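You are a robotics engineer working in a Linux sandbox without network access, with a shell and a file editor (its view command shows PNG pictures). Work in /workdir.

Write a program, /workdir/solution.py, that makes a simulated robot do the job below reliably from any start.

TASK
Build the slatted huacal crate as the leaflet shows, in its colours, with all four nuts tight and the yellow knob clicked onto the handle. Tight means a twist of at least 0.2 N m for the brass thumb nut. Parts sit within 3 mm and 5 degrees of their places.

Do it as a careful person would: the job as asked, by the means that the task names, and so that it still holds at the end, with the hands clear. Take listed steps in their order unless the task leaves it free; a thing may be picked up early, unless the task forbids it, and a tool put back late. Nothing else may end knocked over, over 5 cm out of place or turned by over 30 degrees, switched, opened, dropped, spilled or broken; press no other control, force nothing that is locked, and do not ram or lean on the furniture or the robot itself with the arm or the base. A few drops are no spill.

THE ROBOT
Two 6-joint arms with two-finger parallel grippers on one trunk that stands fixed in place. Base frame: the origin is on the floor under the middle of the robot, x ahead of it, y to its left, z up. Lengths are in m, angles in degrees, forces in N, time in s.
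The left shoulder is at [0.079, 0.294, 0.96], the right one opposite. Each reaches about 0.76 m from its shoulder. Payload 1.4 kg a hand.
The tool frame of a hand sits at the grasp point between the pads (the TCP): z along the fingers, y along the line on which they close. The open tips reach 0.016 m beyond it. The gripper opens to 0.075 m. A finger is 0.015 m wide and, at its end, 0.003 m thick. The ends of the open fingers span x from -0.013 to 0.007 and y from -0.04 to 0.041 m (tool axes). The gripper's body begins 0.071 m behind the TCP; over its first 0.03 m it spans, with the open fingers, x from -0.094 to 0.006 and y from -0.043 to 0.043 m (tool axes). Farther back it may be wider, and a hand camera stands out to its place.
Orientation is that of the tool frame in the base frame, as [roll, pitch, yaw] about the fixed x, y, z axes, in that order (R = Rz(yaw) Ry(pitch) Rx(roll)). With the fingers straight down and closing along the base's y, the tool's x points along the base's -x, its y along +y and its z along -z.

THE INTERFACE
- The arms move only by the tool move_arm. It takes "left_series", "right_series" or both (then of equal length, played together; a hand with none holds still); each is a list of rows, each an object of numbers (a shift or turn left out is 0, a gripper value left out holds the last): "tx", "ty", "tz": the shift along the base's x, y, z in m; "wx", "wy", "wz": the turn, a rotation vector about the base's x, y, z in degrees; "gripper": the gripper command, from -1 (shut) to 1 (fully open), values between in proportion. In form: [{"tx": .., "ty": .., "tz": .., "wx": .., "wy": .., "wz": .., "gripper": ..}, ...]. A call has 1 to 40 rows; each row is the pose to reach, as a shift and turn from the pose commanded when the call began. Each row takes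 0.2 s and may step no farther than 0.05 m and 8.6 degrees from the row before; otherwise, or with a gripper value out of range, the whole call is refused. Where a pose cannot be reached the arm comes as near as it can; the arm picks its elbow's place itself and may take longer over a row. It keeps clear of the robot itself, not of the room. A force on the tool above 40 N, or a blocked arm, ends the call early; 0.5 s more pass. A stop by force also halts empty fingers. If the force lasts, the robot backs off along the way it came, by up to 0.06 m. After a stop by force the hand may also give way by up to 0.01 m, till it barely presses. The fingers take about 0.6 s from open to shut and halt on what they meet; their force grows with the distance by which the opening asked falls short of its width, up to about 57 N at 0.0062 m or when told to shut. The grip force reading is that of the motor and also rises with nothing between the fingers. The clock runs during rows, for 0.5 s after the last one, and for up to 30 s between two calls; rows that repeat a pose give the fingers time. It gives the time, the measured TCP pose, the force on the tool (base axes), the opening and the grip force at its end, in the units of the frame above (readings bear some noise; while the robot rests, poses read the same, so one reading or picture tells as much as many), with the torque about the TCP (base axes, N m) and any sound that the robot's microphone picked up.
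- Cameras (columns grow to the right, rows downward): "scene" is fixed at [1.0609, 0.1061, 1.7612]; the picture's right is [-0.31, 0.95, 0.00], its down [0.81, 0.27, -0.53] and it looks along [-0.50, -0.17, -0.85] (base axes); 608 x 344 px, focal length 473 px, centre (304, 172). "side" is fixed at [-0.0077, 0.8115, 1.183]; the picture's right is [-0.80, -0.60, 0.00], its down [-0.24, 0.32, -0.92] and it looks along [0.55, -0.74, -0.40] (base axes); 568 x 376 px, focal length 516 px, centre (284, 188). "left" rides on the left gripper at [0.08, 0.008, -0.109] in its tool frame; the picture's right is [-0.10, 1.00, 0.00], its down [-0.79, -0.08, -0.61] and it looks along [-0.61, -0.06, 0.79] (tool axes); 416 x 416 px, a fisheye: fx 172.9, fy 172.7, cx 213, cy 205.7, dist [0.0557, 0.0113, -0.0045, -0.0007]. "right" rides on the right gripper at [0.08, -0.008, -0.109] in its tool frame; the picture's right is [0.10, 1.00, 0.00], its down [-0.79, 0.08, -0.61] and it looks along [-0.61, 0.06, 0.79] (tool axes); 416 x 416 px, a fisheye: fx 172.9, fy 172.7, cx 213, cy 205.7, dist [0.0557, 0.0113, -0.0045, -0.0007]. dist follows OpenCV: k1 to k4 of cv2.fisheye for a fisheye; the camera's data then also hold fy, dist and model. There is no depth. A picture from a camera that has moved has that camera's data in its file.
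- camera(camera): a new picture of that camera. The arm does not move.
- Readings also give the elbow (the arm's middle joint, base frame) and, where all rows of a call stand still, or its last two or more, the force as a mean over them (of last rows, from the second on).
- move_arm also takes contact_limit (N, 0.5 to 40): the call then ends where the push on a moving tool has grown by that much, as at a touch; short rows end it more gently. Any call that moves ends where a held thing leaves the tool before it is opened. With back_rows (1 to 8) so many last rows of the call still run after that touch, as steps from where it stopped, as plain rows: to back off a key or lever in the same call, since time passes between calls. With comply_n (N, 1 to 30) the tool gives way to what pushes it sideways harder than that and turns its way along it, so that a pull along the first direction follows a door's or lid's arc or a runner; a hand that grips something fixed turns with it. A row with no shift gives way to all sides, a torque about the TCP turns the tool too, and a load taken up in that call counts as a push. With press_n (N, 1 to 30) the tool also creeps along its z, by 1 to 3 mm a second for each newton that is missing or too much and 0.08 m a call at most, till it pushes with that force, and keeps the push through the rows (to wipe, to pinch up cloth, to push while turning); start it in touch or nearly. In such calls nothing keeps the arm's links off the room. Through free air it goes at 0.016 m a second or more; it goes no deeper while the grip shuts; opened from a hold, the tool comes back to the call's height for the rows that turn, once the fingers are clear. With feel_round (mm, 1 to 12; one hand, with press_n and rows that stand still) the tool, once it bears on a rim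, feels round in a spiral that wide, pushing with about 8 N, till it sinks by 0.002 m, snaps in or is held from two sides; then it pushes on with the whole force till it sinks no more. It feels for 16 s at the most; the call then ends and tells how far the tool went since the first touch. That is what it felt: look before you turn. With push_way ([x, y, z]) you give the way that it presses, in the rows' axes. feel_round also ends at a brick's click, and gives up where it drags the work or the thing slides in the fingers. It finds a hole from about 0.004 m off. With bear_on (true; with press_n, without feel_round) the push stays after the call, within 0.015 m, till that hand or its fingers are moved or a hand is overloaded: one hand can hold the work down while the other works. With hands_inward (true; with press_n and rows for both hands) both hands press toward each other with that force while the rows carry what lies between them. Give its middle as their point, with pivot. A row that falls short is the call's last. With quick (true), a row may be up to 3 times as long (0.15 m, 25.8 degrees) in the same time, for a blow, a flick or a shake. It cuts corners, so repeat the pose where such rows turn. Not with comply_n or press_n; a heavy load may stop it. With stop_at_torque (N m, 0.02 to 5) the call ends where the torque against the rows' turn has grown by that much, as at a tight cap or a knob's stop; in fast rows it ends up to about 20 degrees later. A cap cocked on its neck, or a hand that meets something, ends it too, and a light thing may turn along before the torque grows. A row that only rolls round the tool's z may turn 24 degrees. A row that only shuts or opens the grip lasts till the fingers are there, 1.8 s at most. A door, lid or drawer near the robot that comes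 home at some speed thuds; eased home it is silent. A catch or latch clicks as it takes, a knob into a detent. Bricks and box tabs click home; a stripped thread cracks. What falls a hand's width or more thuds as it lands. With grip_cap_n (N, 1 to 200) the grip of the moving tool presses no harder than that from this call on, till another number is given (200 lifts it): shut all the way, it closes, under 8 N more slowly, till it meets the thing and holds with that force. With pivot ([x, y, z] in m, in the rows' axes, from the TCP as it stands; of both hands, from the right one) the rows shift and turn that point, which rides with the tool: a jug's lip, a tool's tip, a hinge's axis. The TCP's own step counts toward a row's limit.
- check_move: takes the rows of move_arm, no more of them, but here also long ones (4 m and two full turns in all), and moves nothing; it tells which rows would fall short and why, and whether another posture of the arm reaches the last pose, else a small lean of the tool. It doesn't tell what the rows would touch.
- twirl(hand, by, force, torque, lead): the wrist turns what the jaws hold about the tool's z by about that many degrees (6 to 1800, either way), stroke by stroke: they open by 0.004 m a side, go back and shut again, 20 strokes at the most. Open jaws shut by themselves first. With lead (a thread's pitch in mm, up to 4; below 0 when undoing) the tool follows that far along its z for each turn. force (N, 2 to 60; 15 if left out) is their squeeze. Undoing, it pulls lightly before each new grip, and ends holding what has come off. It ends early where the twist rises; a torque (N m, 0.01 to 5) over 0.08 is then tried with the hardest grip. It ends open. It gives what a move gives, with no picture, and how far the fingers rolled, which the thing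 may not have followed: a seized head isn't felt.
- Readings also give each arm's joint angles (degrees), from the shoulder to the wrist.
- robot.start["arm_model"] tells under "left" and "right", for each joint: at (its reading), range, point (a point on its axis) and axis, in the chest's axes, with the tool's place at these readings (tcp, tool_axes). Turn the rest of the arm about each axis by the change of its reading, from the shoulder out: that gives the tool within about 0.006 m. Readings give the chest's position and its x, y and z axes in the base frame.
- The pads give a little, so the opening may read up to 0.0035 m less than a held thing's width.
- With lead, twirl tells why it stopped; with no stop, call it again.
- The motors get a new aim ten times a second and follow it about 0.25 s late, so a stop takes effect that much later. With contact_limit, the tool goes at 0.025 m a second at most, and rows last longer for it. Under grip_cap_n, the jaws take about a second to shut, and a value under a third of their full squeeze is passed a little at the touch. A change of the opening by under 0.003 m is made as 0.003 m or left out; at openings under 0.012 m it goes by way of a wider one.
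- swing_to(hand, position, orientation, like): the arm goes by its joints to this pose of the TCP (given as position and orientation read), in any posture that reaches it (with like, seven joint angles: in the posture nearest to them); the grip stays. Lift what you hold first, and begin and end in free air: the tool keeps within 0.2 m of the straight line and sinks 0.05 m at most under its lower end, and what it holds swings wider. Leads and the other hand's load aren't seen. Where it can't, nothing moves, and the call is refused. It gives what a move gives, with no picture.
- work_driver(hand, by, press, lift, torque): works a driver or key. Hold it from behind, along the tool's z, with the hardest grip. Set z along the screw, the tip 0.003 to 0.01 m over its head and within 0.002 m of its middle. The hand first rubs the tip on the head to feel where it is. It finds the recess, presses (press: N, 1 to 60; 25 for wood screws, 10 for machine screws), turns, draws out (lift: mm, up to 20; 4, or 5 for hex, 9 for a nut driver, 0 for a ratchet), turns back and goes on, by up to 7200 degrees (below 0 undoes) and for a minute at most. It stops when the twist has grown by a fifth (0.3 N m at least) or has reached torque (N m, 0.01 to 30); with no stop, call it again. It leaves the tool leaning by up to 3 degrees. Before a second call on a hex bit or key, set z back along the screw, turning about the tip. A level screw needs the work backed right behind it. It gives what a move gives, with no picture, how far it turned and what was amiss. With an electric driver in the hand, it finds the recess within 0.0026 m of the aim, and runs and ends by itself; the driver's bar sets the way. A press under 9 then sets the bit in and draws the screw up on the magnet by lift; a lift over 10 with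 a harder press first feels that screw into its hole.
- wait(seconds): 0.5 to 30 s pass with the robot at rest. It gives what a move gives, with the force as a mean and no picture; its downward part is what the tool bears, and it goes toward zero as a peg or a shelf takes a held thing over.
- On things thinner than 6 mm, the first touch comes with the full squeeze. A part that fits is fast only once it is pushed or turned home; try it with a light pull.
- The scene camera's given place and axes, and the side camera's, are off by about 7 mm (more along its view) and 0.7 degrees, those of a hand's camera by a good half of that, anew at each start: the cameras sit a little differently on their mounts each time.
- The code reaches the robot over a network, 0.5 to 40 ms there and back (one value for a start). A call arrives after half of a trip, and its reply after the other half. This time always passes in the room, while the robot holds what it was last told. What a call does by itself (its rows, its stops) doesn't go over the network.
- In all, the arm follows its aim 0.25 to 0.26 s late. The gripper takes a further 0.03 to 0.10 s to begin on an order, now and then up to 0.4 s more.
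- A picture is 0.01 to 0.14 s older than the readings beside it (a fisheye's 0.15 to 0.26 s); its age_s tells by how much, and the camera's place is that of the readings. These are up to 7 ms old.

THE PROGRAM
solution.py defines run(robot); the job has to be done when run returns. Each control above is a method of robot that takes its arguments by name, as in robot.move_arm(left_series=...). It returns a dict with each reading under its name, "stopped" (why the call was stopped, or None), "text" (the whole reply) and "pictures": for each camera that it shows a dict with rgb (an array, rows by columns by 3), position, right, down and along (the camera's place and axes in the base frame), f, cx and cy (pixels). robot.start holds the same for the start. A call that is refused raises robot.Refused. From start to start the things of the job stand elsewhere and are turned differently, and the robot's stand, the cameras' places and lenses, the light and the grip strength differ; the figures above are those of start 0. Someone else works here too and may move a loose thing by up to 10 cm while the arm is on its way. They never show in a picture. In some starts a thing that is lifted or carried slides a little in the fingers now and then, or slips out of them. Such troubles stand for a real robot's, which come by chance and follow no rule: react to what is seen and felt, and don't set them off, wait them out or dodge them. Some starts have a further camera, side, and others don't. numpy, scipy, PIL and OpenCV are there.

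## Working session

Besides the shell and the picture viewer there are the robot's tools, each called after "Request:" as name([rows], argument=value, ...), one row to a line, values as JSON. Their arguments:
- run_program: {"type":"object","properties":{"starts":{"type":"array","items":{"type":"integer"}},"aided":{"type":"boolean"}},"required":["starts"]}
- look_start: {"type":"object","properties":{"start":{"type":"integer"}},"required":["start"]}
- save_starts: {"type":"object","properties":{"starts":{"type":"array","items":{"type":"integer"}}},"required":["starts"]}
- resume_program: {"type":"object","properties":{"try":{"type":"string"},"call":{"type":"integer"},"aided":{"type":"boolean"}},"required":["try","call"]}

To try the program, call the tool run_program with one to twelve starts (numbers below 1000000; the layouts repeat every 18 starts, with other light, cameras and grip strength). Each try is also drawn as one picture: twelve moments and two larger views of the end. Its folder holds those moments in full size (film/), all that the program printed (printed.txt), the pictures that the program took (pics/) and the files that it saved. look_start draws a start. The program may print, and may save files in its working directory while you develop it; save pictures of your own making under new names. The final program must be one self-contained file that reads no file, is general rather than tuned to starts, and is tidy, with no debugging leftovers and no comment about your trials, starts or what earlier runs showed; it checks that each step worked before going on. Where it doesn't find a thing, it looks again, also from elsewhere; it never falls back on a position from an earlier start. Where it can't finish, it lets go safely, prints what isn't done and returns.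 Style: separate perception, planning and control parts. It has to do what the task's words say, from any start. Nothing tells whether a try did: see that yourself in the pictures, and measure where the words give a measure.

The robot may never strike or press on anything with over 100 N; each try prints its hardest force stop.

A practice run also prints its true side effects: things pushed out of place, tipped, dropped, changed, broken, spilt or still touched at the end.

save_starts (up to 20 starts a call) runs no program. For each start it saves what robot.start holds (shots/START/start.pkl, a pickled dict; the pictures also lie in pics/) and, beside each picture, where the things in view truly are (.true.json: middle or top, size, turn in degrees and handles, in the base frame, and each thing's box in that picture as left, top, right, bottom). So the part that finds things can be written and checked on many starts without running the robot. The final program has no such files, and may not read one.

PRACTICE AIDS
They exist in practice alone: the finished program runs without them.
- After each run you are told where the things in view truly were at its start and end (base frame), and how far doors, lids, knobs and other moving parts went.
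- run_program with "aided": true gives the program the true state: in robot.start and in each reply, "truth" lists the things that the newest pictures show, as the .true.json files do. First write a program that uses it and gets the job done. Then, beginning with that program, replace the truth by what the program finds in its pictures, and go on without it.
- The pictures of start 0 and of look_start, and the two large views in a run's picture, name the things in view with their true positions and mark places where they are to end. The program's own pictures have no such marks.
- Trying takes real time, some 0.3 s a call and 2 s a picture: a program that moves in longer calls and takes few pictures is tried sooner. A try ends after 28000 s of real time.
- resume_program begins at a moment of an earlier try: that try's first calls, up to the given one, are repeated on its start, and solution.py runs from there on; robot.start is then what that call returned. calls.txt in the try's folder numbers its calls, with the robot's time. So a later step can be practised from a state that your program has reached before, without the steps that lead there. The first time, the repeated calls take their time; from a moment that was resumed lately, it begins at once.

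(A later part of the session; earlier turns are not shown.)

```bash
cd /workdir; cat src/i_skills.py
```

```text
# --------------------------------------------------------------------------------------
# Control: handling parts
# --------------------------------------------------------------------------------------

PARK = ((0.26, 0.44, 0.97), 25, 8)
SURVEY = (((0.33, 0.45, 0.95), 75, 10), ((0.52, 0.50, 0.93), 15, 35), ((0.55, 0.27, 0.93), 10, 35),
          ((0.48, 0.08, 0.95), -25, 28), ((0.32, 0.08, 0.95), -85, 10), ((0.36, 0.28, 0.93), -50, 5), PARK)
SECOND_SURVEY = (((0.44, 0.40, 0.88), 40, 15), ((0.46, 0.22, 0.95), -10, 15), ((0.30, 0.30, 0.90), 0, 0), ((0.42, 0.56, 0.90), 60, 25))
TIGHT = 0.38
SEARCH = [radius * rot_z(math.radians(angle))[:2, 0] for radius, angles in
          ((0.0, (0,)), (0.0013, (0, 180, 120, 300, 240, 60)), (0.0026, (0, 180, 45, 225, 135, 315))) for angle in angles]


def mirrored(hand, position, heading, lean):
    """A pose that is given for the left hand, for either hand."""
    sign = hand.model.sign
    return hand_pose(np.array(position) * (1, sign, 1), heading * sign, lean)


def has_moved(before, body):
    step = difference(before, body.pose)
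    return norm(step[:3]) > 0.012 or norm(step[3:]) > 0.12


class Worker:
    """Single moves with the hands, each guided and checked by the hand's camera."""

    def __init__(self, hands, scene):
        self.hands, self.scene = hands, scene
        self.away = []

    def other(self, hand):
        return next(h for h in self.hands if h is not hand)

    def room(self, hand):
        return Room(self.scene, [body for body, _ in hand.load])

    def travel(self, hand, goal, opening=None, beside=None):
        """The other hand gets out of the way first, unless the two are to work beside each other."""
        for other in [h for h in self.away if h not in (hand, beside)]:
            self.park(other)
        self.away = [h for h in self.hands if h in (hand, beside)]
        self.go(hand, goal, opening)

    def go(self, hand, goal, opening=None):
        hand.errand = goal
        self.come_free(hand)
        if norm(goal[:3, 3] - hand.tool[:3, 3]) > 0.08:
            hand.correct()
        corners = [hand.tool] + plan_route(hand, self.room(hand), goal, max(hand.opening, opening or 0))
        poses = []
        for A, B in zip(corners, corners[1:]):
            if np.abs(A - B).max() > 1e-6:
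                poses += [*hand.model.swing(A, B, 0.03 if hand.load else 0.04), B]
        hand.must_follow(poses or [goal], opening=opening)

    def park(self, hand):
        self.go(hand, mirrored(hand, *PARK))
        self.away = [h for h in self.away if h is not hand]

    def watch(self, hand, body):
        """Look, and give up the step if the body isn't where it was planned for."""
        before = body.pose.copy()
        view = self.scene.look(hand, body)
        if body not in self.scene.bodies or has_moved(before, body):
            raise Setback(f'the {body.kind} part is not where it was')
        return view

    def close_in(self, hand, body, grasp, opening, hover=HOVER, beside=None):
        """Bring the fingers to a tool pose that is given in the body's frame."""
        self.travel(hand, backed(body.pose @ grasp, hover), opening, beside)
        self.watch(hand, body)
        hand.move(backed(body.pose @ grasp, 0.02))
        hand.settle(backed(body.pose @ grasp, 0.02), 0.002, 1)
        self.watch(hand, body)
        hand.settle(backed(body.pose @ grasp, 0.018), 0.0012, 3)
        hand.move(backed(body.pose @ grasp, 0.002), 0.007)
        hand.settle(body.pose @ grasp, 0.0012, 2)

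    def withdraw(self, hand, distance=HOVER):
        T = first_in_range(hand.model, [backed(hand.tool, share * distance) for share in (1, 0.7, 0.4)], hand.tool)
        if T is not None:
            hand.move(T, 0.015)

    def pick(self, hand, body, grasp):
        T, width = grasps_of(body).poses[grasp], grasps_of(body).widths[grasp]
        load = [body] + [b for b in self.scene.of_kind('rod') if body.kind == 'rest' and lies_on(b, body)]
        wide = Room(self.scene, load).fits_hand(np.array([backed(body.pose @ T, d) for d in (0, 0.015, 0.03)]), width + PLAY_WIDE).all()
        log('pick', hand.side, body.kind, body.position.round(3), 'grasp', apply(T, PAD)[0].round(3), np.degrees(np.arccos(-T[2, 2])).round(), wide, 't', hand.reading['time_s'])  # dev
        self.close_in(hand, body, T, width + (PLAY_WIDE if wide else PLAY_NARROW))
        log('    at', (own_step(body.pose @ T, hand.tool)[:3] * 1e3).round(1))  # dev
        hand.grip(0)
        log('    width', hand.opening, width)  # dev
        if not -0.006 < hand.opening - width < 0.003:
            hand.grip(width + PLAY_WIDE)
            self.withdraw(hand)
            self.scene.look(hand, body)
            body.unsure = (body.kind, 1) in FALLEN
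            raise Setback(f'the grasp on the {body.kind} part failed')
        hold = round_hold(T) if body.kind in ROUND and not body.tipped else inv(T)
        hold[:3, 3] = apply(inv(hand.tool), body.position) * (1, 0, 1)
        hand.carry([(b, hold @ inv(body.pose) @ b.pose) for b in load])
        hand.grasp = None if body.tipped else grasp
        hand.move(shifted(hand.tool, 0.016 * UP), 0.006)
        self.withdraw(hand, 0.03)

    def let_go(self, hand, play=PLAY_NARROW):
        hand.carry([])
        hand.grip(hand.opening + play + 0.002)

    def put(self, hand, goal):
        body = hand.load[0][0]
        log('put', hand.side, body.kind, goal[:3, 3].round(3), np.degrees(yaw_of(goal)).round())  # dev
        self.travel(hand, backed(goal @ inv(hand.hold), HOVER))
        self.scene.look(hand)
        T = goal @ inv(hand.hold)
        hand.move(shifted(T, 0.012 * UP), 0.012)
        hand.settle(shifted(T, 0.006 * UP), 0.002, 2)
        hand.move(shifted(T, -0.002 * UP), 0.003, touching=True)
        self.let_go(hand)
        for carried in [body] + [b for b in self.scene.loose if b is not body and lies_on(b, body)]:
            self.scene.lay(carried)
        self.withdraw(hand)
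        if body.tipped:
            self.inspect(body)
        else:
            self.watch(hand, body)

    def pull_floor(self, hand, T, shift, outcome):
        crate = self.scene.crate
        log('pull', hand.side, T[:3, 3].round(3), shift, 'from', state_of(crate.pose), 'to', outcome, 't', hand.reading['time_s'])  # dev
        self.close_in(hand, crate, inv(crate.pose) @ T, 0.032)
        hand.grip(0, 15)
        if hand.opening > 0.002:
            hand.move(shifted(hand.tool, shift), 0.012)
            crate.pose = pose_of(outcome)
        hand.grip(0.032)
        self.withdraw(hand, 0.06)
        self.scene.look(hand, crate)
        log('    now', state_of(crate.pose))  # dev

    def drag(self, hand, body, T, shift, outcome):
        """Pull a slat over the table with the shut fingertips pressed into one of its holes."""
        log('drag', hand.side, body.kind, T[:3, 3].round(3), shift, 'from', state_of(body.pose), 'to', outcome, 't', hand.reading['time_s'])  # dev
        self.close_in(hand, body, inv(body.pose) @ T, 0.0)
        pressed = shifted(hand.tool, -0.012 * UP)
        hand.must_follow([*line(hand.tool, pressed, 0.004, 1), *line(pressed, shifted(pressed, shift), 0.01, 1)], touching=True)
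        body.pose = pose_of(outcome)
        hand.move(shifted(hand.tool, HOVER * UP), 0.015)
        self.scene.look(hand, body)
        log('    now', state_of(body.pose))  # dev

    # ---- slats onto the posts ----

    def fitted(self, body, place):
        self.scene.loose.remove(body)
        self.scene.crate.add(body.kind, place)
        for hand in self.hands:
            hand.carry([])

    def offsets(self, body, place):
        return lead_offsets(body, self.scene.crate.pose @ place)

    def tool_for(self, hand, place, gap, aside=(0, 0)):
        """The tool's pose that holds its load this far short of a place on the crate. A rod is swung aside, not shifted."""
        kind = hand.load[0][0].kind
        shift = leads(kind)[1] @ (*aside, gap)
        return self.scene.crate.pose @ place @ (swung if kind == 'rod' else pose)(shift) @ inv(hand.hold)

    def line_up(self, hand, place, lift):
        """Bring the load's holes over their posts at this height."""
        for _ in range(5):
            offsets = self.offsets(hand.load[0][0], place) - lift * UP
            log('    over', (offsets * 1e3).round(1).ravel())  # dev
            if norm(offsets[:, :2], axis=1).max() < 0.0008 and np.abs(offsets[:, 2]).max() < 0.004:
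                return
            T = self.tool_for(hand, place, lift + 0.004 * (norm(offsets, axis=1).max() > 0.01))
            hand.approach(T)
            self.watch(hand, self.scene.crate)

    def peck(self, hand, place, rim, aside, depth=0.008):
        """Push the load lightly against a rim, and tell how far short of it the load seems to stop."""
        body, T = hand.load[0][0], self.tool_for(hand, place, rim + 0.005, aside)
        back = unit(T[:3, 3] - self.tool_for(hand, place, rim, aside)[:3, 3])
        gap = self.offsets(body, place)[:, 2].min() - rim
        if gap < 0.002:
            hand.must_follow([shifted(hand.tool, (0.006 - gap) * back)], touching=True)
        if gap < 0.002 or norm(self.offsets(body, place)[:, :2] - aside, axis=1).max() > 0.0008:
            hand.approach(T)
        hand.move(shifted(T, -(0.005 + depth) * back), 0.002, touching=True)
        log('    peck', (np.array(aside) * 1e3).round(1), ((self.offsets(body, place) - rim * UP) * 1e3).round(1).ravel(), hand.force)  # dev
        return self.offsets(body, place)[:, 2].max() - rim

    def lift_off(self, hand, place, rim):
        hand.move(shifted(hand.tool, (rim + 0.006 - self.offsets(hand.load[0][0], place)[:, 2].min()) * UP), 0.006)
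        self.scene.look(hand, self.scene.crate)

    def pass_ends(self, hand, place, top):
        """Try the slat here and there till it is on the ends of both posts."""
        for k, aside in enumerate(SEARCH + SEARCH[:7]):
            if k % 3 == 1:
                self.lift_off(hand, place, top)
            if k == 0 or k % 3 == 1:
                self.line_up(hand, place, top + 0.004)
            if self.peck(hand, place, top, 1.4 * aside, 0.013) < -0.006:
                return
        raise Setback('a slat would not go on the posts')

    def pass_shoulders(self, hand, place, rim):
        """Press the slat on the shoulders below the threads and wobble it till it is past them."""
        body = hand.load[0][0]
        for round_ in range(9):
            if round_ in (3, 6):
                self.lift_off(hand, place, rim)
            T = self.tool_for(hand, place, rim - 0.011)
            hand.must_follow([*wobbling(T, 0.008, round_), *[shifted(T, -0.005 * UP)] * 3], touching=True)
            log('    down', round_, ((self.offsets(body, place)[:, 2] - rim) * 1e3).round(1), np.round(hand.force))  # dev
            if -0.007 < self.offsets(body, place)[:, 2].max() - rim < -0.003:
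                hand.move(shifted(T, -0.01 * UP), 0.005, touching=True)
                log('    deeper', ((self.offsets(body, place)[:, 2] - rim) * 1e3).round(1), np.round(hand.force))  # dev
            if self.offsets(body, place)[:, 2].max() - rim < -0.007:
                return
        raise Setback('a slat sticks at the threads')

    def thread(self, hand, place):
        """Set the held slat on two posts and lead it down to its place."""
        crate, body = self.scene.crate, hand.load[0][0]
        top = POST_TOP - place[2, 3]
        log('thread', hand.side, body.kind, place[:3, 3], 't', hand.reading['time_s'])  # dev
        self.travel(hand, self.tool_for(hand, place, top + 0.022))
        self.watch(hand, crate)
        self.pass_ends(hand, place, top)
        self.pass_shoulders(hand, place, top - THREAD)
        drop, _ = lowest_release(hand.model, self.room(hand), crate.pose @ place, inv(hand.hold), hand.opening + 0.002)
        hand.follow([*line(hand.tool, self.tool_for(hand, place, drop - 0.002), 0.008, 1)], touching=True, contact_limit=15)
        log('    led', drop, (self.offsets(body, place) * 1e3).round(1).ravel())  # dev
        if self.offsets(body, place)[:, 2].max() > drop + 0.007:
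            hand.must_follow(wobbling(self.tool_for(hand, place, drop - 0.004), 0.005), touching=True)
            log('    again', drop, (self.offsets(body, place) * 1e3).round(1).ravel())  # dev
        if self.offsets(body, place)[:, 2].max() > drop + 0.007:
            raise Setback('a slat sticks on the posts')
        self.fitted(body, place)
        self.let_go(hand)
        hand.move(shifted(hand.tool, (top + 0.012 - drop) * UP), 0.02)
        self.scene.look(hand, crate)

    # ---- nuts ----

    def find_post(self, hand, place):
        """A first touch beside the bore tells how low the nut hangs; then try here and there till it sinks."""
        crate, body = self.scene.crate, hand.load[0][0]
        for _ in range(3):
            self.watch(hand, crate)
            self.line_up(hand, place, THREAD + 0.006)
            height = self.peck(hand, place, THREAD, (0, 0.005))
            sight = body.position + NUT_H / 2 * UP - (hand.tool @ hand.mount)[:3, 3]
            hand.carry([(body, inv(hand.tool) @ shifted(body.pose, -np.clip(height, -0.005, 0.007) * sight / sight[2]))])
            hand.move(shifted(hand.tool, 0.008 * UP), 0.004)
            hand.approach(self.tool_for(hand, place, THREAD + 0.006))
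            self.watch(hand, crate)
            if any(self.peck(hand, place, THREAD, aside) < -0.0027 for aside in SEARCH):
                return
            hand.move(shifted(hand.tool, 0.012 * UP), 0.004)
        raise Setback('a nut would not go on its post')

    def start_nut(self, hand, seat):
        """Set the held nut on a post and give it a first turn."""
        body = hand.load[0][0]
        places = plan_stroke(hand.model, self.scene.crate, seat, inv(hand.hold))[3:]
        log('nut', hand.side, seat[:3, 3], len(places), 't', hand.reading['time_s'])  # dev
        self.travel(hand, self.tool_for(hand, places[0], THREAD + 0.018))
        self.find_post(hand, places[0])
        hand.must_follow([self.tool_for(hand, place, THREAD - 0.01) for place in places[::2]], touching=True)
        log('    turned', (self.offsets(body, seat)[0] * 1e3).round(1), hand.force, hand.torque)  # dev
        hand.move(shifted(hand.tool, 0.001 * UP), touching=True)
        self.fitted(body, shifted(seat, NUT_TRAVEL * UP))
        self.let_go(hand)
        self.withdraw(hand, 0.025)

    def stroke(self, hand, seat, places, pace, force, torque):
        """Take the nut anew and turn it through these places; the angle turned, and whether the torque stopped it."""
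        crate = self.scene.crate
        self.watch(hand, crate)
        hand.settle(crate.pose @ places[0] @ NUT_GRIP, 0.0012, 2)
        hand.grip(0, force)
        if abs(hand.opening - 2 * NUT_R) > 0.004:
            if hand.opening < 2 * NUT_COLLAR_R:
                crate.take_off(seat, 0.01)
            raise Setback('a nut is not where it should be')
        start, way = hand.tool, [shifted(crate.pose @ place @ NUT_GRIP, -0.001 * UP) for place in places]
        free = hand.follow([T for A, B in zip(way, way[1:]) for T in line(A, B, 1, pace)], touching=True, stop_at_torque=torque)
        turned = (yaw_of(start) - yaw_of(hand.tool) + 0.3) % (2 * math.pi) - 0.3
        log('    stroke', round(math.degrees(turned)), 'w', hand.opening, hand.force, hand.torque, (hand.reading['stopped'] or '')[:60], (state_of(crate.pose) * (1e3, 1e3, 57.3)).round(1), hand.reading['time_s'], hand.reading.get('heard', ''))  # dev
        stiff = 'torque' in (hand.reading['stopped'] or '') or hand.torque[2] > torque + 0.03
        self.let_go(hand)
        return turned, stiff

    def turn_back(self, hand, places):
        """With the fingers open round the nut, go back to the first of its places."""
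        way = self.scene.crate.pose @ places @ NUT_GRIP
        now = np.argmin([norm(rotvec(inv(hand.tool) @ T)) for T in way])
        hand.must_follow([*way[now::-5], way[0], way[0]], quick=True)

    def reach_nut(self, hand, place, beside=None):
        crate = self.scene.crate
        self.close_in(hand, crate, place @ NUT_GRIP, 2 * NUT_R + PLAY_NARROW + 0.002, 0.03, beside)

    def run_down(self, hand, seat):
        """Turn a nut down its thread till it bears."""
        crate, lift = self.scene.crate, NUT_TRAVEL
        log('run down', hand.side, seat[:3, 3])  # dev
        self.reach_nut(hand, shifted(plan_stroke(hand.model, crate, seat, NUT_GRIP)[0], lift * UP))
        for _ in range(24):
            places = pose(lift * UP) @ plan_stroke(hand.model, crate, seat, NUT_GRIP)
            self.turn_back(hand, places)
            turned, stiff = self.stroke(hand, seat, places[::2], 0.15, 20, 0.12)
            lift = max(0.0, lift - PITCH * turned / (2 * math.pi))
            if stiff:
                break
        self.withdraw(hand, 0.025)
        log('    lift', lift)  # dev
        crate.take_off(seat, 0.01)
        crate.add('nut', seat)

    def tighten(self, hand, seat, helper):
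        """Tighten a nut that bears, while the other hand holds the crate; True once it has twice withstood the torque."""
        places = plan_stroke(hand.model, self.scene.crate, seat, NUT_GRIP)
        strokes = [places[max(0, len(places) // 2 + first):][:7] for first in (-9, -4, 2)]
        log('tighten', hand.side, seat[:3, 3])  # dev
        self.reach_nut(hand, strokes[0][0], helper)
        withstood = 0
        for places in strokes * 3:
            if withstood < 2:
                withstood += self.stroke(hand, seat, places, 0.03, 200, TIGHT)[1]
        self.withdraw(hand, 0.03)
        return withstood == 2

    def hold_crate(self, hand, beside=None):
        """Take the nearer lug and bear down on it a little."""
        self.close_in(hand, self.scene.crate, plan_lug_grasp(hand, self.scene), LUG_W + PLAY_WIDE, beside=beside)
        hand.grip(0)
        log('hold', hand.side, hand.opening)  # dev
        hand.move(shifted(hand.tool, -0.008 * UP), 0.004, touching=True)

    def release_crate(self, hand):
        hand.move(shifted(hand.tool, 0.001 * UP), 0.004, touching=True)
        self.let_go(hand, PLAY_WIDE)
        self.withdraw(hand)

    # ---- the handle ----

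    def pass_eye(self, hand, seat, rim, aim):
        """Try the rod here and there till it goes well past a lug's face."""
        for aside in aim + 1.5 * np.array(SEARCH * 2):
            hand.approach(self.tool_for(hand, seat, rim + 0.007, aside))
            self.watch(hand, self.scene.crate)
            if self.peck(hand, seat, rim, aside, 0.012) < -0.005:
                hand.move(self.tool_for(hand, seat, rim - 0.024, aside), 0.004, touching=True)
                log('      pushed', ((self.offsets(hand.load[0][0], seat)[0] - rim * UP) * 1e3).round(1), hand.force)  # dev
                if self.offsets(hand.load[0][0], seat)[0, 2] < rim - 0.015:
                    return
            hand.move(self.tool_for(hand, seat, rim + 0.007, aside), 0.004, touching=True)
        raise Setback('the rod would not go into an eye')

    def push_rod(self, hand, seat, gap, aim, pace):
        hand.move(self.tool_for(hand, seat, gap, aim), pace, touching=True, contact_limit=12)
        self.watch(hand, self.scene.crate)
        log('      at', (self.offsets(hand.load[0][0], seat)[0] * 1e3).round(1), hand.force)  # dev
        if self.offsets(hand.load[0][0], seat)[0, 2] > gap + 0.016:
            raise Setback('the rod sticks in an eye')

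    def insert_rod(self, hand, seat):
        """Lead the held rod through both eyes while the other hand holds the crate."""
        crate, body, helper = self.scene.crate, hand.load[0][0], self.other(hand)
        first, second = ROD_L - HEAD_L, SPIGOT + LUG_T
        log('rod', hand.side, 't', hand.reading['time_s'])  # dev
        self.travel(hand, self.tool_for(hand, seat, first + 0.025))
        self.hold_crate(helper, hand)
        self.scene.look(helper, crate)
        self.watch(hand, crate)
        self.line_up(hand, seat, first + 0.007)
        # The tip sinks as it presses, so it is aimed a little high.
        aim = ((0.0015 * UP - tip_shift(self.watch(hand, crate), body)) @ leads('rod')[1])[:2]
        self.pass_eye(hand, seat, first, aim)
        for gap in (0.14, 0.085, second + 0.014):
            self.push_rod(hand, seat, gap, aim, 0.01)
        self.pass_eye(hand, seat, second, aim)
        self.push_rod(hand, seat, -0.008, aim, 0.004)
        self.fitted(body, seat)
        self.let_go(hand)
        self.release_crate(helper)
        self.withdraw(hand)

    def find_tip(self, hand, seat):
        """Try the knob here and there till it goes onto the rod's tip; the pictures tell, for the crate may give way instead."""
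        self.line_up(hand, seat, SPIGOT + 0.006)
        for aside in SEARCH * 2:
            self.peck(hand, seat, SPIGOT, 1.3 * aside, 0.012)
            self.watch(hand, self.scene.crate)
            log('      seen', ((self.offsets(hand.load[0][0], seat)[0] - SPIGOT * UP) * 1e3).round(1))  # dev
            if self.offsets(hand.load[0][0], seat)[0, 2] < SPIGOT - 0.003:
                return
        raise Setback("the knob would not go onto the rod's tip")

    def click_on(self, hand, rod_seat):
        """Push the held knob on the rod's tip while the other hand pushes against it at the rod's head."""
        crate, body, seat, helper = self.scene.crate, hand.load[0][0], rod_seat @ KNOB_SEAT, self.other(hand)
        log('knob', hand.side, 't', hand.reading['time_s'])  # dev
        self.travel(hand, self.tool_for(hand, seat, SPIGOT + 0.025))
        self.close_in(helper, crate, rod_seat @ GRASPS['rod'].poses[-1], 2 * HEAD_R + PLAY_WIDE, beside=hand)
        helper.grip(0)
        log('    head', helper.opening)  # dev
        if abs(helper.opening - 2 * HEAD_R) > 0.005:
            raise Setback("the rod's head is not where it should be")
        along = (crate.pose @ rod_seat)[:3, 0]
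        helper.move(shifted(helper.tool, 0.008 * along), 0.003, touching=True)
        self.scene.look(hand, crate)
        self.find_tip(hand, seat)
        if not press_together(hand, helper, along):
            raise Setback('the knob did not click')
        self.fitted(body, seat)
        for step in (self.let_go, self.withdraw):
            step(hand)
            step(helper)

    def move_crate(self, hand, grasp, goal):
        """Slide the finished crate over the table by its handle."""
        crate = self.scene.crate
        log('crate', hand.side, state_of(goal))  # dev
        self.close_in(hand, crate, grasp, 2 * ROD_R + PLAY_WIDE)
        hand.grip(0)
        if abs(hand.opening - 2 * ROD_R) > 0.005:
            raise Setback('the grasp on the handle failed')
        hand.must_follow([shifted(T, 0.003 * UP) for T in line(hand.tool, goal @ grasp, 0.012, 0.05)], touching=True)
        hand.move(shifted(hand.tool, -0.002 * UP), touching=True)
        crate.pose = pose_of(state_of(hand.tool @ inv(grasp)))
        self.let_go(hand, PLAY_WIDE)
        self.withdraw(hand)
        self.scene.look(hand, crate)

    # ---- after a setback ----

    def come_free(self, hand):
        """Let go of whatever a hand holds fast, or draw its load back out of the crate."""
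        if hand.shut and not hand.load:
            self.let_go(hand, PLAY_WIDE)
            self.withdraw(hand)
        elif hand.load:
            body, crate = hand.load[0][0], Room(self.scene, self.scene.loose)
            back, points = body.pose[:3, :3] @ leads(body.kind)[1][:, 2], outline_points(body.shape)
            clear = [d for d in np.arange(0, 0.27, 0.01) if crate.clear(shifted(body.pose, d * back + 0.003 * UP), points, 0)]
            if clear and clear[0] > 0:
                log('  draw back', clear[0])  # dev
                hand.move(shifted(hand.tool, (clear[0] + 0.008) * back), 0.006, touching=True)

    def back_off(self, hand):
        """Get a hand and its load out of whatever they were at."""
        if hand.load and hand.opening < 0.006:
            log('  lost', hand.load[0][0].kind)  # dev
            for body, _ in hand.load:
                self.scene.lose(body)
            hand.carry([])
            hand.grip(0.04)
            self.scene.look(hand)
        if hand.shut:
            self.come_free(hand)
        elif hand in self.away:
            self.withdraw(hand)

    def inspect(self, body):
        """Find a part that may have fallen over anew, from close above."""
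        look = plan_inspection(self.scene, self.hands, body)
        log('inspect', body.kind, body.position, look and look[0].side)  # dev
        body.unsure = False
        if look:
            self.travel(*look, 0.04)
            self.scene.lose(body)
            self.scene.look(look[0])
            if body.kind in self.scene.missing():
                raise Setback(f'the {body.kind} part is not where it was')

    def look_round(self, wanted):
        """Look over the table from one place after another till a part of this kind turns up."""
        for specs, hand in itertools.product((SURVEY, SECOND_SURVEY), sorted(self.hands, key=lambda hand: hand not in self.away)):
            for spec in specs:
                if wanted in self.scene.missing():
                    with contextlib.suppress(Setback):
                        self.travel(hand, mirrored(hand, *spec))
                        self.scene.look(hand)
        if wanted in self.scene.missing():
            self.scene.may_have_fallen(wanted)


def press_together(hand, helper, along):
    """Push the hands toward each other, harder and harder, while both stay where they are; True at a snap."""
    pair, ways = (hand, helper), (-along, along)
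    starts, aims = [h.tool for h in pair], [h.aim for h in pair]
    pushes, snapped = [np.zeros(6), np.zeros(6)], False
    for _ in range(14):
        errors = [difference(h.tool, T) for h, T in zip(pair, starts)]
        closed = (errors[0] - errors[1])[:3] @ along
        errors[0][:3] -= closed * along
        for h, push, error, way in zip(pair, pushes, errors, ways):
            push += 0.8 * error + np.r_[0.007 * way + 0.0007 * h.force[2] * UP, 0, 0, 0]
        reading = move_together(pair, [displaced(T, push) for T, push in zip(aims, pushes)])
        log('    press %.1f' % (closed * 1e3), hand.force, helper.force, (errors[0][:3] * 1e3).round(1), (errors[1][:3] * 1e3).round(1), (reading['stopped'] or '')[:70], reading.get('heard'))  # dev
        snapped = heard(reading, 'snap') or heard(reading, 'click')
        if snapped or not ran_through(reading) or norm(hand.force) > 35:
            break
    move_together(pair, aims)
    log('    eased %.1f' % (1e3 * (difference(hand.tool, starts[0]) - difference(helper.tool, starts[1]))[:3] @ along), hand.force, helper.force)  # dev
    return snapped


def wobbling(T, size, round_=0):
    """Poses that cross over a pose to and fro and twist a little, in a way that changes from round to round."""
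    phases = (np.arange(1, 17) + 16 * round_) * math.pi / 4
    return [displaced(T, size * np.r_[math.sin(a) * rot_z(0.18 * a)[:, 0], 0, 0, 4.4 * math.sin(0.69 * a)]) for a in phases] + [T]
```

```bash
cd /workdir; cat src/j_job.py; pgrep -af replay; cat tmp/rp66.out tmp/rpa.out tmp/rpb.out | tail
```

```text
# --------------------------------------------------------------------------------------
# The job
# --------------------------------------------------------------------------------------

MOST_STEPS, MOST_SETBACKS = 150, 9


def take_shots(hands, poses):
    shots = []
    for hand in hands:
        for spec in poses:
            T = mirrored(hand, *spec)
            hand.follow([*hand.model.swing(hand.tool, T, 0.04), T], opening=0)
            shots.append(Shot(hand))
    return shots


def map_shots(hands, shots):
    """Calibrate both arms by the survey shots; returns the parts that they show."""
    rough = [(shot, slats) for shot in shots for slats in [rough_slats(shot.view)] if slats]
    Calibration(hands, [shot for shot, _ in rough]).by_edges([slats for _, slats in rough], (7, 6, 4, 3, 2, 1.5))
    calibration = Calibration(hands, shots)
    for shot, T in zip(shots, calibration.cameras(calibration.errors)):
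        shot.view.pose = T
        shot.found = find(shot.view, KIT)
    for gate in (0, 0.02, 0.01):
        calibration.by_pairs(gate)
    bodies = [body.may_slide(0.01, 0.05) for body in merge_findings(shots)]
    calibration.by_edges([[b for b in bodies if norm(b.position - shot.view.pose[:3, 3]) < 0.5] for shot in shots], (6, 4, 3, 2, 1.5))
    return bodies


def survey(hands):
    """Look over the table from above, and from more places if the floor doesn't show."""
    shots = []
    for poses in (SURVEY, SECOND_SURVEY + (PARK,)):
        shots += take_shots(hands, poses)
        bodies = map_shots(hands, shots)
        if any(body.kind == 'floor' for body in bodies):
            return Scene(bodies, *table_maps([shot.view for shot in shots], bodies))
    return None


def area_of(states, outline, margin):
    area = np.zeros(MAP_SIZE, np.uint8)
    for points in placed(np.asarray(states), outline):
        cv2.fillConvexPoly(area, cv2.convexHull(np.column_stack(cells(points)[::-1]).astype(np.int32)), 1)
    return cv2.dilate(area, disc(margin)) > 0


class Job:
    """Decides on the next step from what is known to be done."""

    def __init__(self, hands, scene):
        self.hands, self.scene, self.worker = hands, scene, Worker(hands, scene)
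        near_edge = MAP_CORNER[0] + MAP_CELL * scene.table[:, cells((0, 0))[1]].argmax()
        self.station = np.array([max(0.37, near_edge + 0.08), 0.035, math.pi / 2])
        self.tight, self.rest_home, self.setbacks = set(), None, 0

    def usual_takers(self, body):
        grasps = GRASPS[body.kind]
        if body.kind == 'rod':
            return [(hand, grasps.poses[g], grasps.widths[g]) for _, hand, g, _ in self.rod_options(pose_of(self.station))]
        return [(hand, grasps.poses[g], grasps.widths[g]) for hand in self.hands for g in np.argsort(grasps.costs)[:4]]

    def shift(self, body, wanted, reserved, later=None):
        """Move a part to a better spot, the rod together with its rest, or set a fallen one up; False if there is no way to."""
        if body.unsure:
            self.worker.inspect(body)
            return True
        if body.tipped:
            if self.set_up(body, reserved):
                return True
            wanted = righting_takers(self.hands, body)
        for rest in [rest for rest in self.scene.of_kind('rest') if lies_on(body, rest)]:
            body, wanted = rest, [(hand, inv(rest.pose) @ body.pose @ T, width) for hand, T, width in wanted]
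        if body.kind == 'rest' and self.rest_home is None:
            self.rest_home = body.pose.copy()
        relay = plan_relay(self.scene, self.hands, body, wanted, reserved, later)
        if relay:
            hand, grasp, spot = relay
            self.worker.pick(hand, body, grasp)
            self.worker.put(hand, pose(spot[:3, 3], (spot @ grasps_of(body).poses[grasp] @ hand.hold)[:3, :3]))
            return True
        drag = plan_finger_drag(self.scene, self.hands, body) if body.kind in LAYERS and not body.tipped else None
        if drag:
            self.worker.drag(drag[0], body, *drag[1:])
        return bool(drag)

    def set_up(self, body, reserved):
        """Turn a fallen part by a quarter toward upright; False if no hand can do that where it lies."""
        righting = plan_righting(self.scene, self.hands, body, reserved)
        if righting:
            hand, body.pose, grasp, goal = righting
            self.worker.pick(hand, body, grasp)
            self.worker.put(hand, goal)
        return bool(righting)

    def put_down(self, hand):
        """Put what a hand holds on the nearest free spot."""
        load = [body for body, _ in hand.load]
        reserved = area_of([state_of(self.scene.crate.pose), self.station], DECK_OUTLINE, 0.02)
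        spots = free_spots(self.scene, load[0], load, reserved)
        spots[:, 2, 3] += max(0.0, 0.002 - apply(inv(hand.hold), TIP_CORNERS)[:, 2].min())
        poses = spots @ inv(hand.hold)
        costs = reach_costs(hand.model, poses) + 5 * norm(poses[:, :3, 3] - hand.tool[:3, 3], axis=1)
        best = np.argsort(costs)[:300]
        costs = costs[best] + grasp_costs(hand.model, Room(self.scene, load), poses[best], np.full(len(best), hand.opening + 0.002))
        if not np.isfinite(costs).any():
            raise Setback('there is no room to put a part down')
        self.worker.put(hand, spots[best[costs.argmin()]])

    def bring_floor(self):
        """Clear one part out of the floor's way, or pull the floor nearer to its station. False once it is there."""
        scene, state = self.scene, state_of(self.scene.crate.pose)
        pull, passed = None, [state]
        if station_miss(state, self.station) > 1:
            for strokes in plan_floor_strokes(scene, self.hands, self.station)[:40]:
                pull = plan_post_pull(scene, self.hands, *strokes[0])
                if pull:
                    passed = np.vstack([states for _, _, states in strokes])
                    break
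            else:
                raise Setback('the floor is out of reach')
        around = area_of([self.station], DECK_OUTLINE, 0.02)
        in_the_way = around | area_of(passed, DECK_OUTLINE, 0.003)
        reserved = area_of(np.vstack([passed, np.linspace(state, self.station, 8)]), DECK_OUTLINE, 0.045)
        later = later_room(scene, pose_of(self.station))
        blockers = [b for b in scene.loose if in_the_way[cells(apply(b.pose, b.shape.edges[:, :3]))].any()
                    or not pull and b.kind != 'rest' and norm(b.position[:2] - self.station[:2]) < 0.22 and boxed_in(self.hands, later, b)]
        blockers = [next((rod for rod in scene.of_kind('rod') if lies_on(rod, b)), b) for b in blockers]
        for body in sorted(dict.fromkeys(blockers), key=lambda b: (b.kind != 'rod', b.position[0])):
            if self.shift(body, self.usual_takers(body), reserved, later):
                return True
            log('  cannot shift', body.kind)  # dev
        if pull:
            self.worker.pull_floor(*pull, np.r_[strokes[0][1], 0], strokes[0][2][-1])
        return bool(pull)

    def fetch(self, kind, options):
        """Pick up a part for the cheapest of the options (cost, hand, grasp, place) and return hand and place.

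        Where none can be had so, bring one nearer and return None."""
        scene, grasps = self.scene, GRASPS[kind]
        for hand in [hand for hand in self.hands if hand.load]:
            fitting = [o for o in options if hand.load[0][0].kind == kind and o[1] is hand and o[2] == hand.grasp]
            if fitting and (self.setbacks % 3 or kind == 'rod'):
                return hand, min(fitting, key=lambda o: o[0])[3]
            return self.put_down(hand)
        if not scene.of_kind(kind):
            self.worker.look_round(kind)
        bodies = scene.of_kind(kind)
        if not bodies or not options:
            raise Setback(f'there is no {kind} part to be had')
        upright = [body for body in bodies if not (body.tipped or body.unsure)]
        costs = {(hand, body): pick_costs(hand, scene, body) for hand in self.hands for body in upright}
        picks = [(cost + costs[hand, body][g], hand, body, g, place) for cost, hand, g, place in options for body in upright]
        cost, *pick = min(picks, key=lambda p: p[0], default=[np.inf])
        if np.isfinite(cost):
            self.worker.pick(*pick[:3])
            return pick[0], pick[3]
        best = sorted(options, key=lambda o: o[0] + grasps.costs[o[2]])
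        wanted = [(h, grasps.poses[g], grasps.widths[g]) for hand in self.hands for _, h, g, _ in [o for o in best if o[1] is hand][:6]]
        reserved = area_of([state_of(scene.crate.pose)], DECK_OUTLINE, 0.02)
        for body in sorted(bodies, key=lambda b: min(hand.model.distance(b.position) for hand in self.hands)):
            if self.shift(body, wanted, reserved):
                return None
        raise Setback(f'no {kind} part is within reach')

    def add_slat(self, kind, places):
        crate, grasps, room = self.scene.crate, GRASPS[kind], Room(self.scene)
        options = [(lowest_release(hand.model, room, crate.pose @ place, grasps.poses[g], grasps.widths[g])[1], hand, g, place)
                   for hand in self.hands for place in places for g in np.flatnonzero(grasps.costs < 0.8)]
        taken = self.fetch(kind, [option for option in options if np.isfinite(option[0])])
        if taken:
            self.worker.thread(*taken)

    def add_nut(self, seats):
        crate, grasps, options = self.scene.crate, GRASPS['nut'], []
        for hand, seat, (first, lean) in itertools.product(self.hands, seats, enumerate(LEANS)):
            stroke = len(plan_stroke(hand.model, crate, seat, grasps.poses[first])) if 18 <= lean <= 39 else 0
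            if stroke >= 22:
                options += [(20 / stroke, hand, g, seat) for g in range(first, len(grasps.costs), len(LEANS))]
        taken = self.fetch('nut', options)
        if taken:
            self.worker.start_nut(*taken)

    def turner(self, seat):
        """The hand that best turns the nut at this seat."""
        crate = self.scene.crate
        return max(self.hands, key=lambda hand: len(plan_stroke(hand.model, crate, seat, NUT_GRIP))
                   - 100 * hand.model.distance(apply(crate.pose, seat[:3, 3])))

    def tighten_nuts(self, numbers):
        hand = self.turner(NUT_SEATS[numbers[0]])
        helper = self.worker.other(hand)
        self.worker.hold_crate(helper)
        for number in [n for n in numbers if self.turner(NUT_SEATS[n]) is hand]:
            if self.worker.tighten(hand, NUT_SEATS[number], helper):
                self.tight.add(number)
            else:
                self.scene.crate.take_off(NUT_SEATS[number], 0.01)
                self.scene.crate.add('nut', STARTED_NUTS[number])
        self.worker.release_crate(helper)

    def rod_options(self, crate_pose):
        """The hand leans so far that its camera sees the rod's tip between the fingers."""
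        grasps = GRASPS['rod']
        options = [(sliding_cost(hand.model, crate_pose @ seat, 'rod', inv(T), ROD_L + 0.01), hand, g, seat)
                   for hand in self.hands for seat in ROD_SEATS for g, T in enumerate(grasps.poses)
                   if LEANS[g] > 30 and (crate_pose @ seat)[1, 0] * hand.model.sign < 0]
        return [option for option in options if np.isfinite(option[0])]

    def add_rod(self):
        taken = self.fetch('rod', self.rod_options(self.scene.crate.pose))
        if taken:
            self.worker.insert_rod(*taken)

    def add_knob(self, rod_seat):
        crate, grasps = self.scene.crate, GRASPS['knob']
        hand = next(hand for hand in self.hands if (crate.pose @ rod_seat)[1, 0] * hand.model.sign > 0)
        options = [(sliding_cost(hand.model, crate.pose @ rod_seat @ KNOB_SEAT, 'knob', round_hold(T), SPIGOT + 0.03), hand, g, rod_seat)
                   for g, T in enumerate(grasps.poses) if round_hold(T)[2, 0] < -0.3]
        taken = self.fetch('knob', [option for option in options if np.isfinite(option[0])])
        if taken:
            self.worker.click_on(*taken)

    def rest_is_home(self):
        return self.rest_home is None or any(norm(difference(rest.pose, self.rest_home) * np.repeat([1, 0.1], 3)) < 0.025
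                                             for rest in self.scene.of_kind('rest'))

    def return_rest(self):
        """The rod's rest goes back to where it stood; the crate makes room for it first."""
        scene, grasps, home = self.scene, GRASPS['rest'], self.rest_home
        place, outline = [state_of(home)], rim(REST_L / 2, REST_W / 2)
        if area_of(place, outline, 0.035)[cells(apply(scene.crate.pose, DECK_OUTLINE))].any():
            return self.worker.move_crate(*plan_crate_move(scene, self.hands, area_of(place, outline, 0.055)))
        room = Room(scene, scene.of_kind('rest'))
        options = [(cost, hand, g, home) for hand in self.hands
                   for g, cost in enumerate(grasp_costs(hand.model, room, home @ grasps.poses, grasps.widths)) if np.isfinite(cost)]
        taken = self.fetch('rest', options)
        if taken:
            self.worker.put(*taken)

    def tasks(self):
        """What is left to do, in the leaflet's order: a name and an action that brings it a step further."""
        crate = self.scene.crate
        for layer, kind in enumerate(LAYERS):
            places = crate.free(slat_places(layer))
            if places:
                yield f'layer {layer + 1} of the slats', functools.partial(self.add_slat, kind, places + [T @ HALF_TURN for T in places])
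        for seat, started in zip(NUT_SEATS, STARTED_NUTS):
            if not crate.free([started]):
                yield 'running a nut down', functools.partial(self.worker.run_down, self.turner(seat), seat)
        if crate.free(NUT_SEATS):
            yield 'setting the nuts on', functools.partial(self.add_nut, crate.free(NUT_SEATS))
        if len(self.tight) < len(POSTS):
            yield 'tightening the nuts', functools.partial(self.tighten_nuts, sorted(set(range(len(POSTS))) - self.tight))
        if not crate.place_of('rod'):
            yield 'the handle rod', self.add_rod
        if not crate.place_of('knob'):
            yield 'the knob', lambda: self.add_knob(crate.place_of('rod')[0])
        if not self.rest_is_home():
            yield "putting the rod's rest back", self.return_rest

    def step(self):
        """Do the next thing that the job needs. False when nothing is left."""
        if not (self.scene.crate.parts or any(hand.load for hand in self.hands)) and self.bring_floor():
            return True
        for _, action in self.tasks():
            action()
            return True
        return False

    def work(self, refusal):
        """Go on step by step till all is done, or till setbacks leave no hope of getting further."""
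        for _ in range(MOST_STEPS):
            before = len(self.scene.crate.parts), len(self.tight)
            try:
                if not self.step():
                    return
            except (Setback, refusal) as setback:
                print(f'Setback: {setback}')
                log('SETBACK', self.hands[0].robot.n, setback)  # dev
                self.setbacks += 1
                for hand in self.worker.away if self.setbacks > 1 else []:
                    hand.model.troubles.append(hand.errand)
                for hand in sorted(self.hands, key=lambda hand: not hand.load):
                    with contextlib.suppress(Setback, refusal):
                        self.worker.back_off(hand)
            if (len(self.scene.crate.parts), len(self.tight)) > before:
                self.setbacks = 0
                for hand in self.hands:
                    hand.model.troubles.clear()
            if self.setbacks >= MOST_SETBACKS:
                return

    def finish(self, refusal):
        """Put down what is still held, and take the hands clear."""
        for hand in sorted(self.hands, key=lambda hand: not hand.load):
            with contextlib.suppress(Setback, refusal):
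                if hand.load:
                    self.put_down(hand)
            with contextlib.suppress(Setback, refusal):
                if hand.load:
                    self.worker.let_go(hand)
                    self.worker.withdraw(hand)
                self.worker.park(hand)


def run(robot):
    hands = [Hand(robot, side) for side in ('left', 'right')]
    scene = survey(hands)
    if scene is None:
        print("Nothing is done: the crate's floor was not found.")
        return
    job = Job(hands, scene)
    try:
        job.work(robot.Refused)
    finally:
        job.finish(robot.Refused)
    left = list(dict.fromkeys(name for name, _ in job.tasks()))
    print(f"Not done: {', '.join(left)}." if left else 'The crate is built.')
Setback: the floor part is not where it was
Setback: the floor part is not where it was
Setback: a nut is not where it should be
Setback: the floor part is not where it was
Setback: the floor part is not where it was
Setback: a nut would not go on its post
Setback: a nut would not go on its post
Not done: setting the nuts on, tightening the nuts, the handle rod, the knob, putting the rod's rest back.
calls 1332
030_start66 213 1330 74.100057606cat: tmp/rpb.out: No such file or directory
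```

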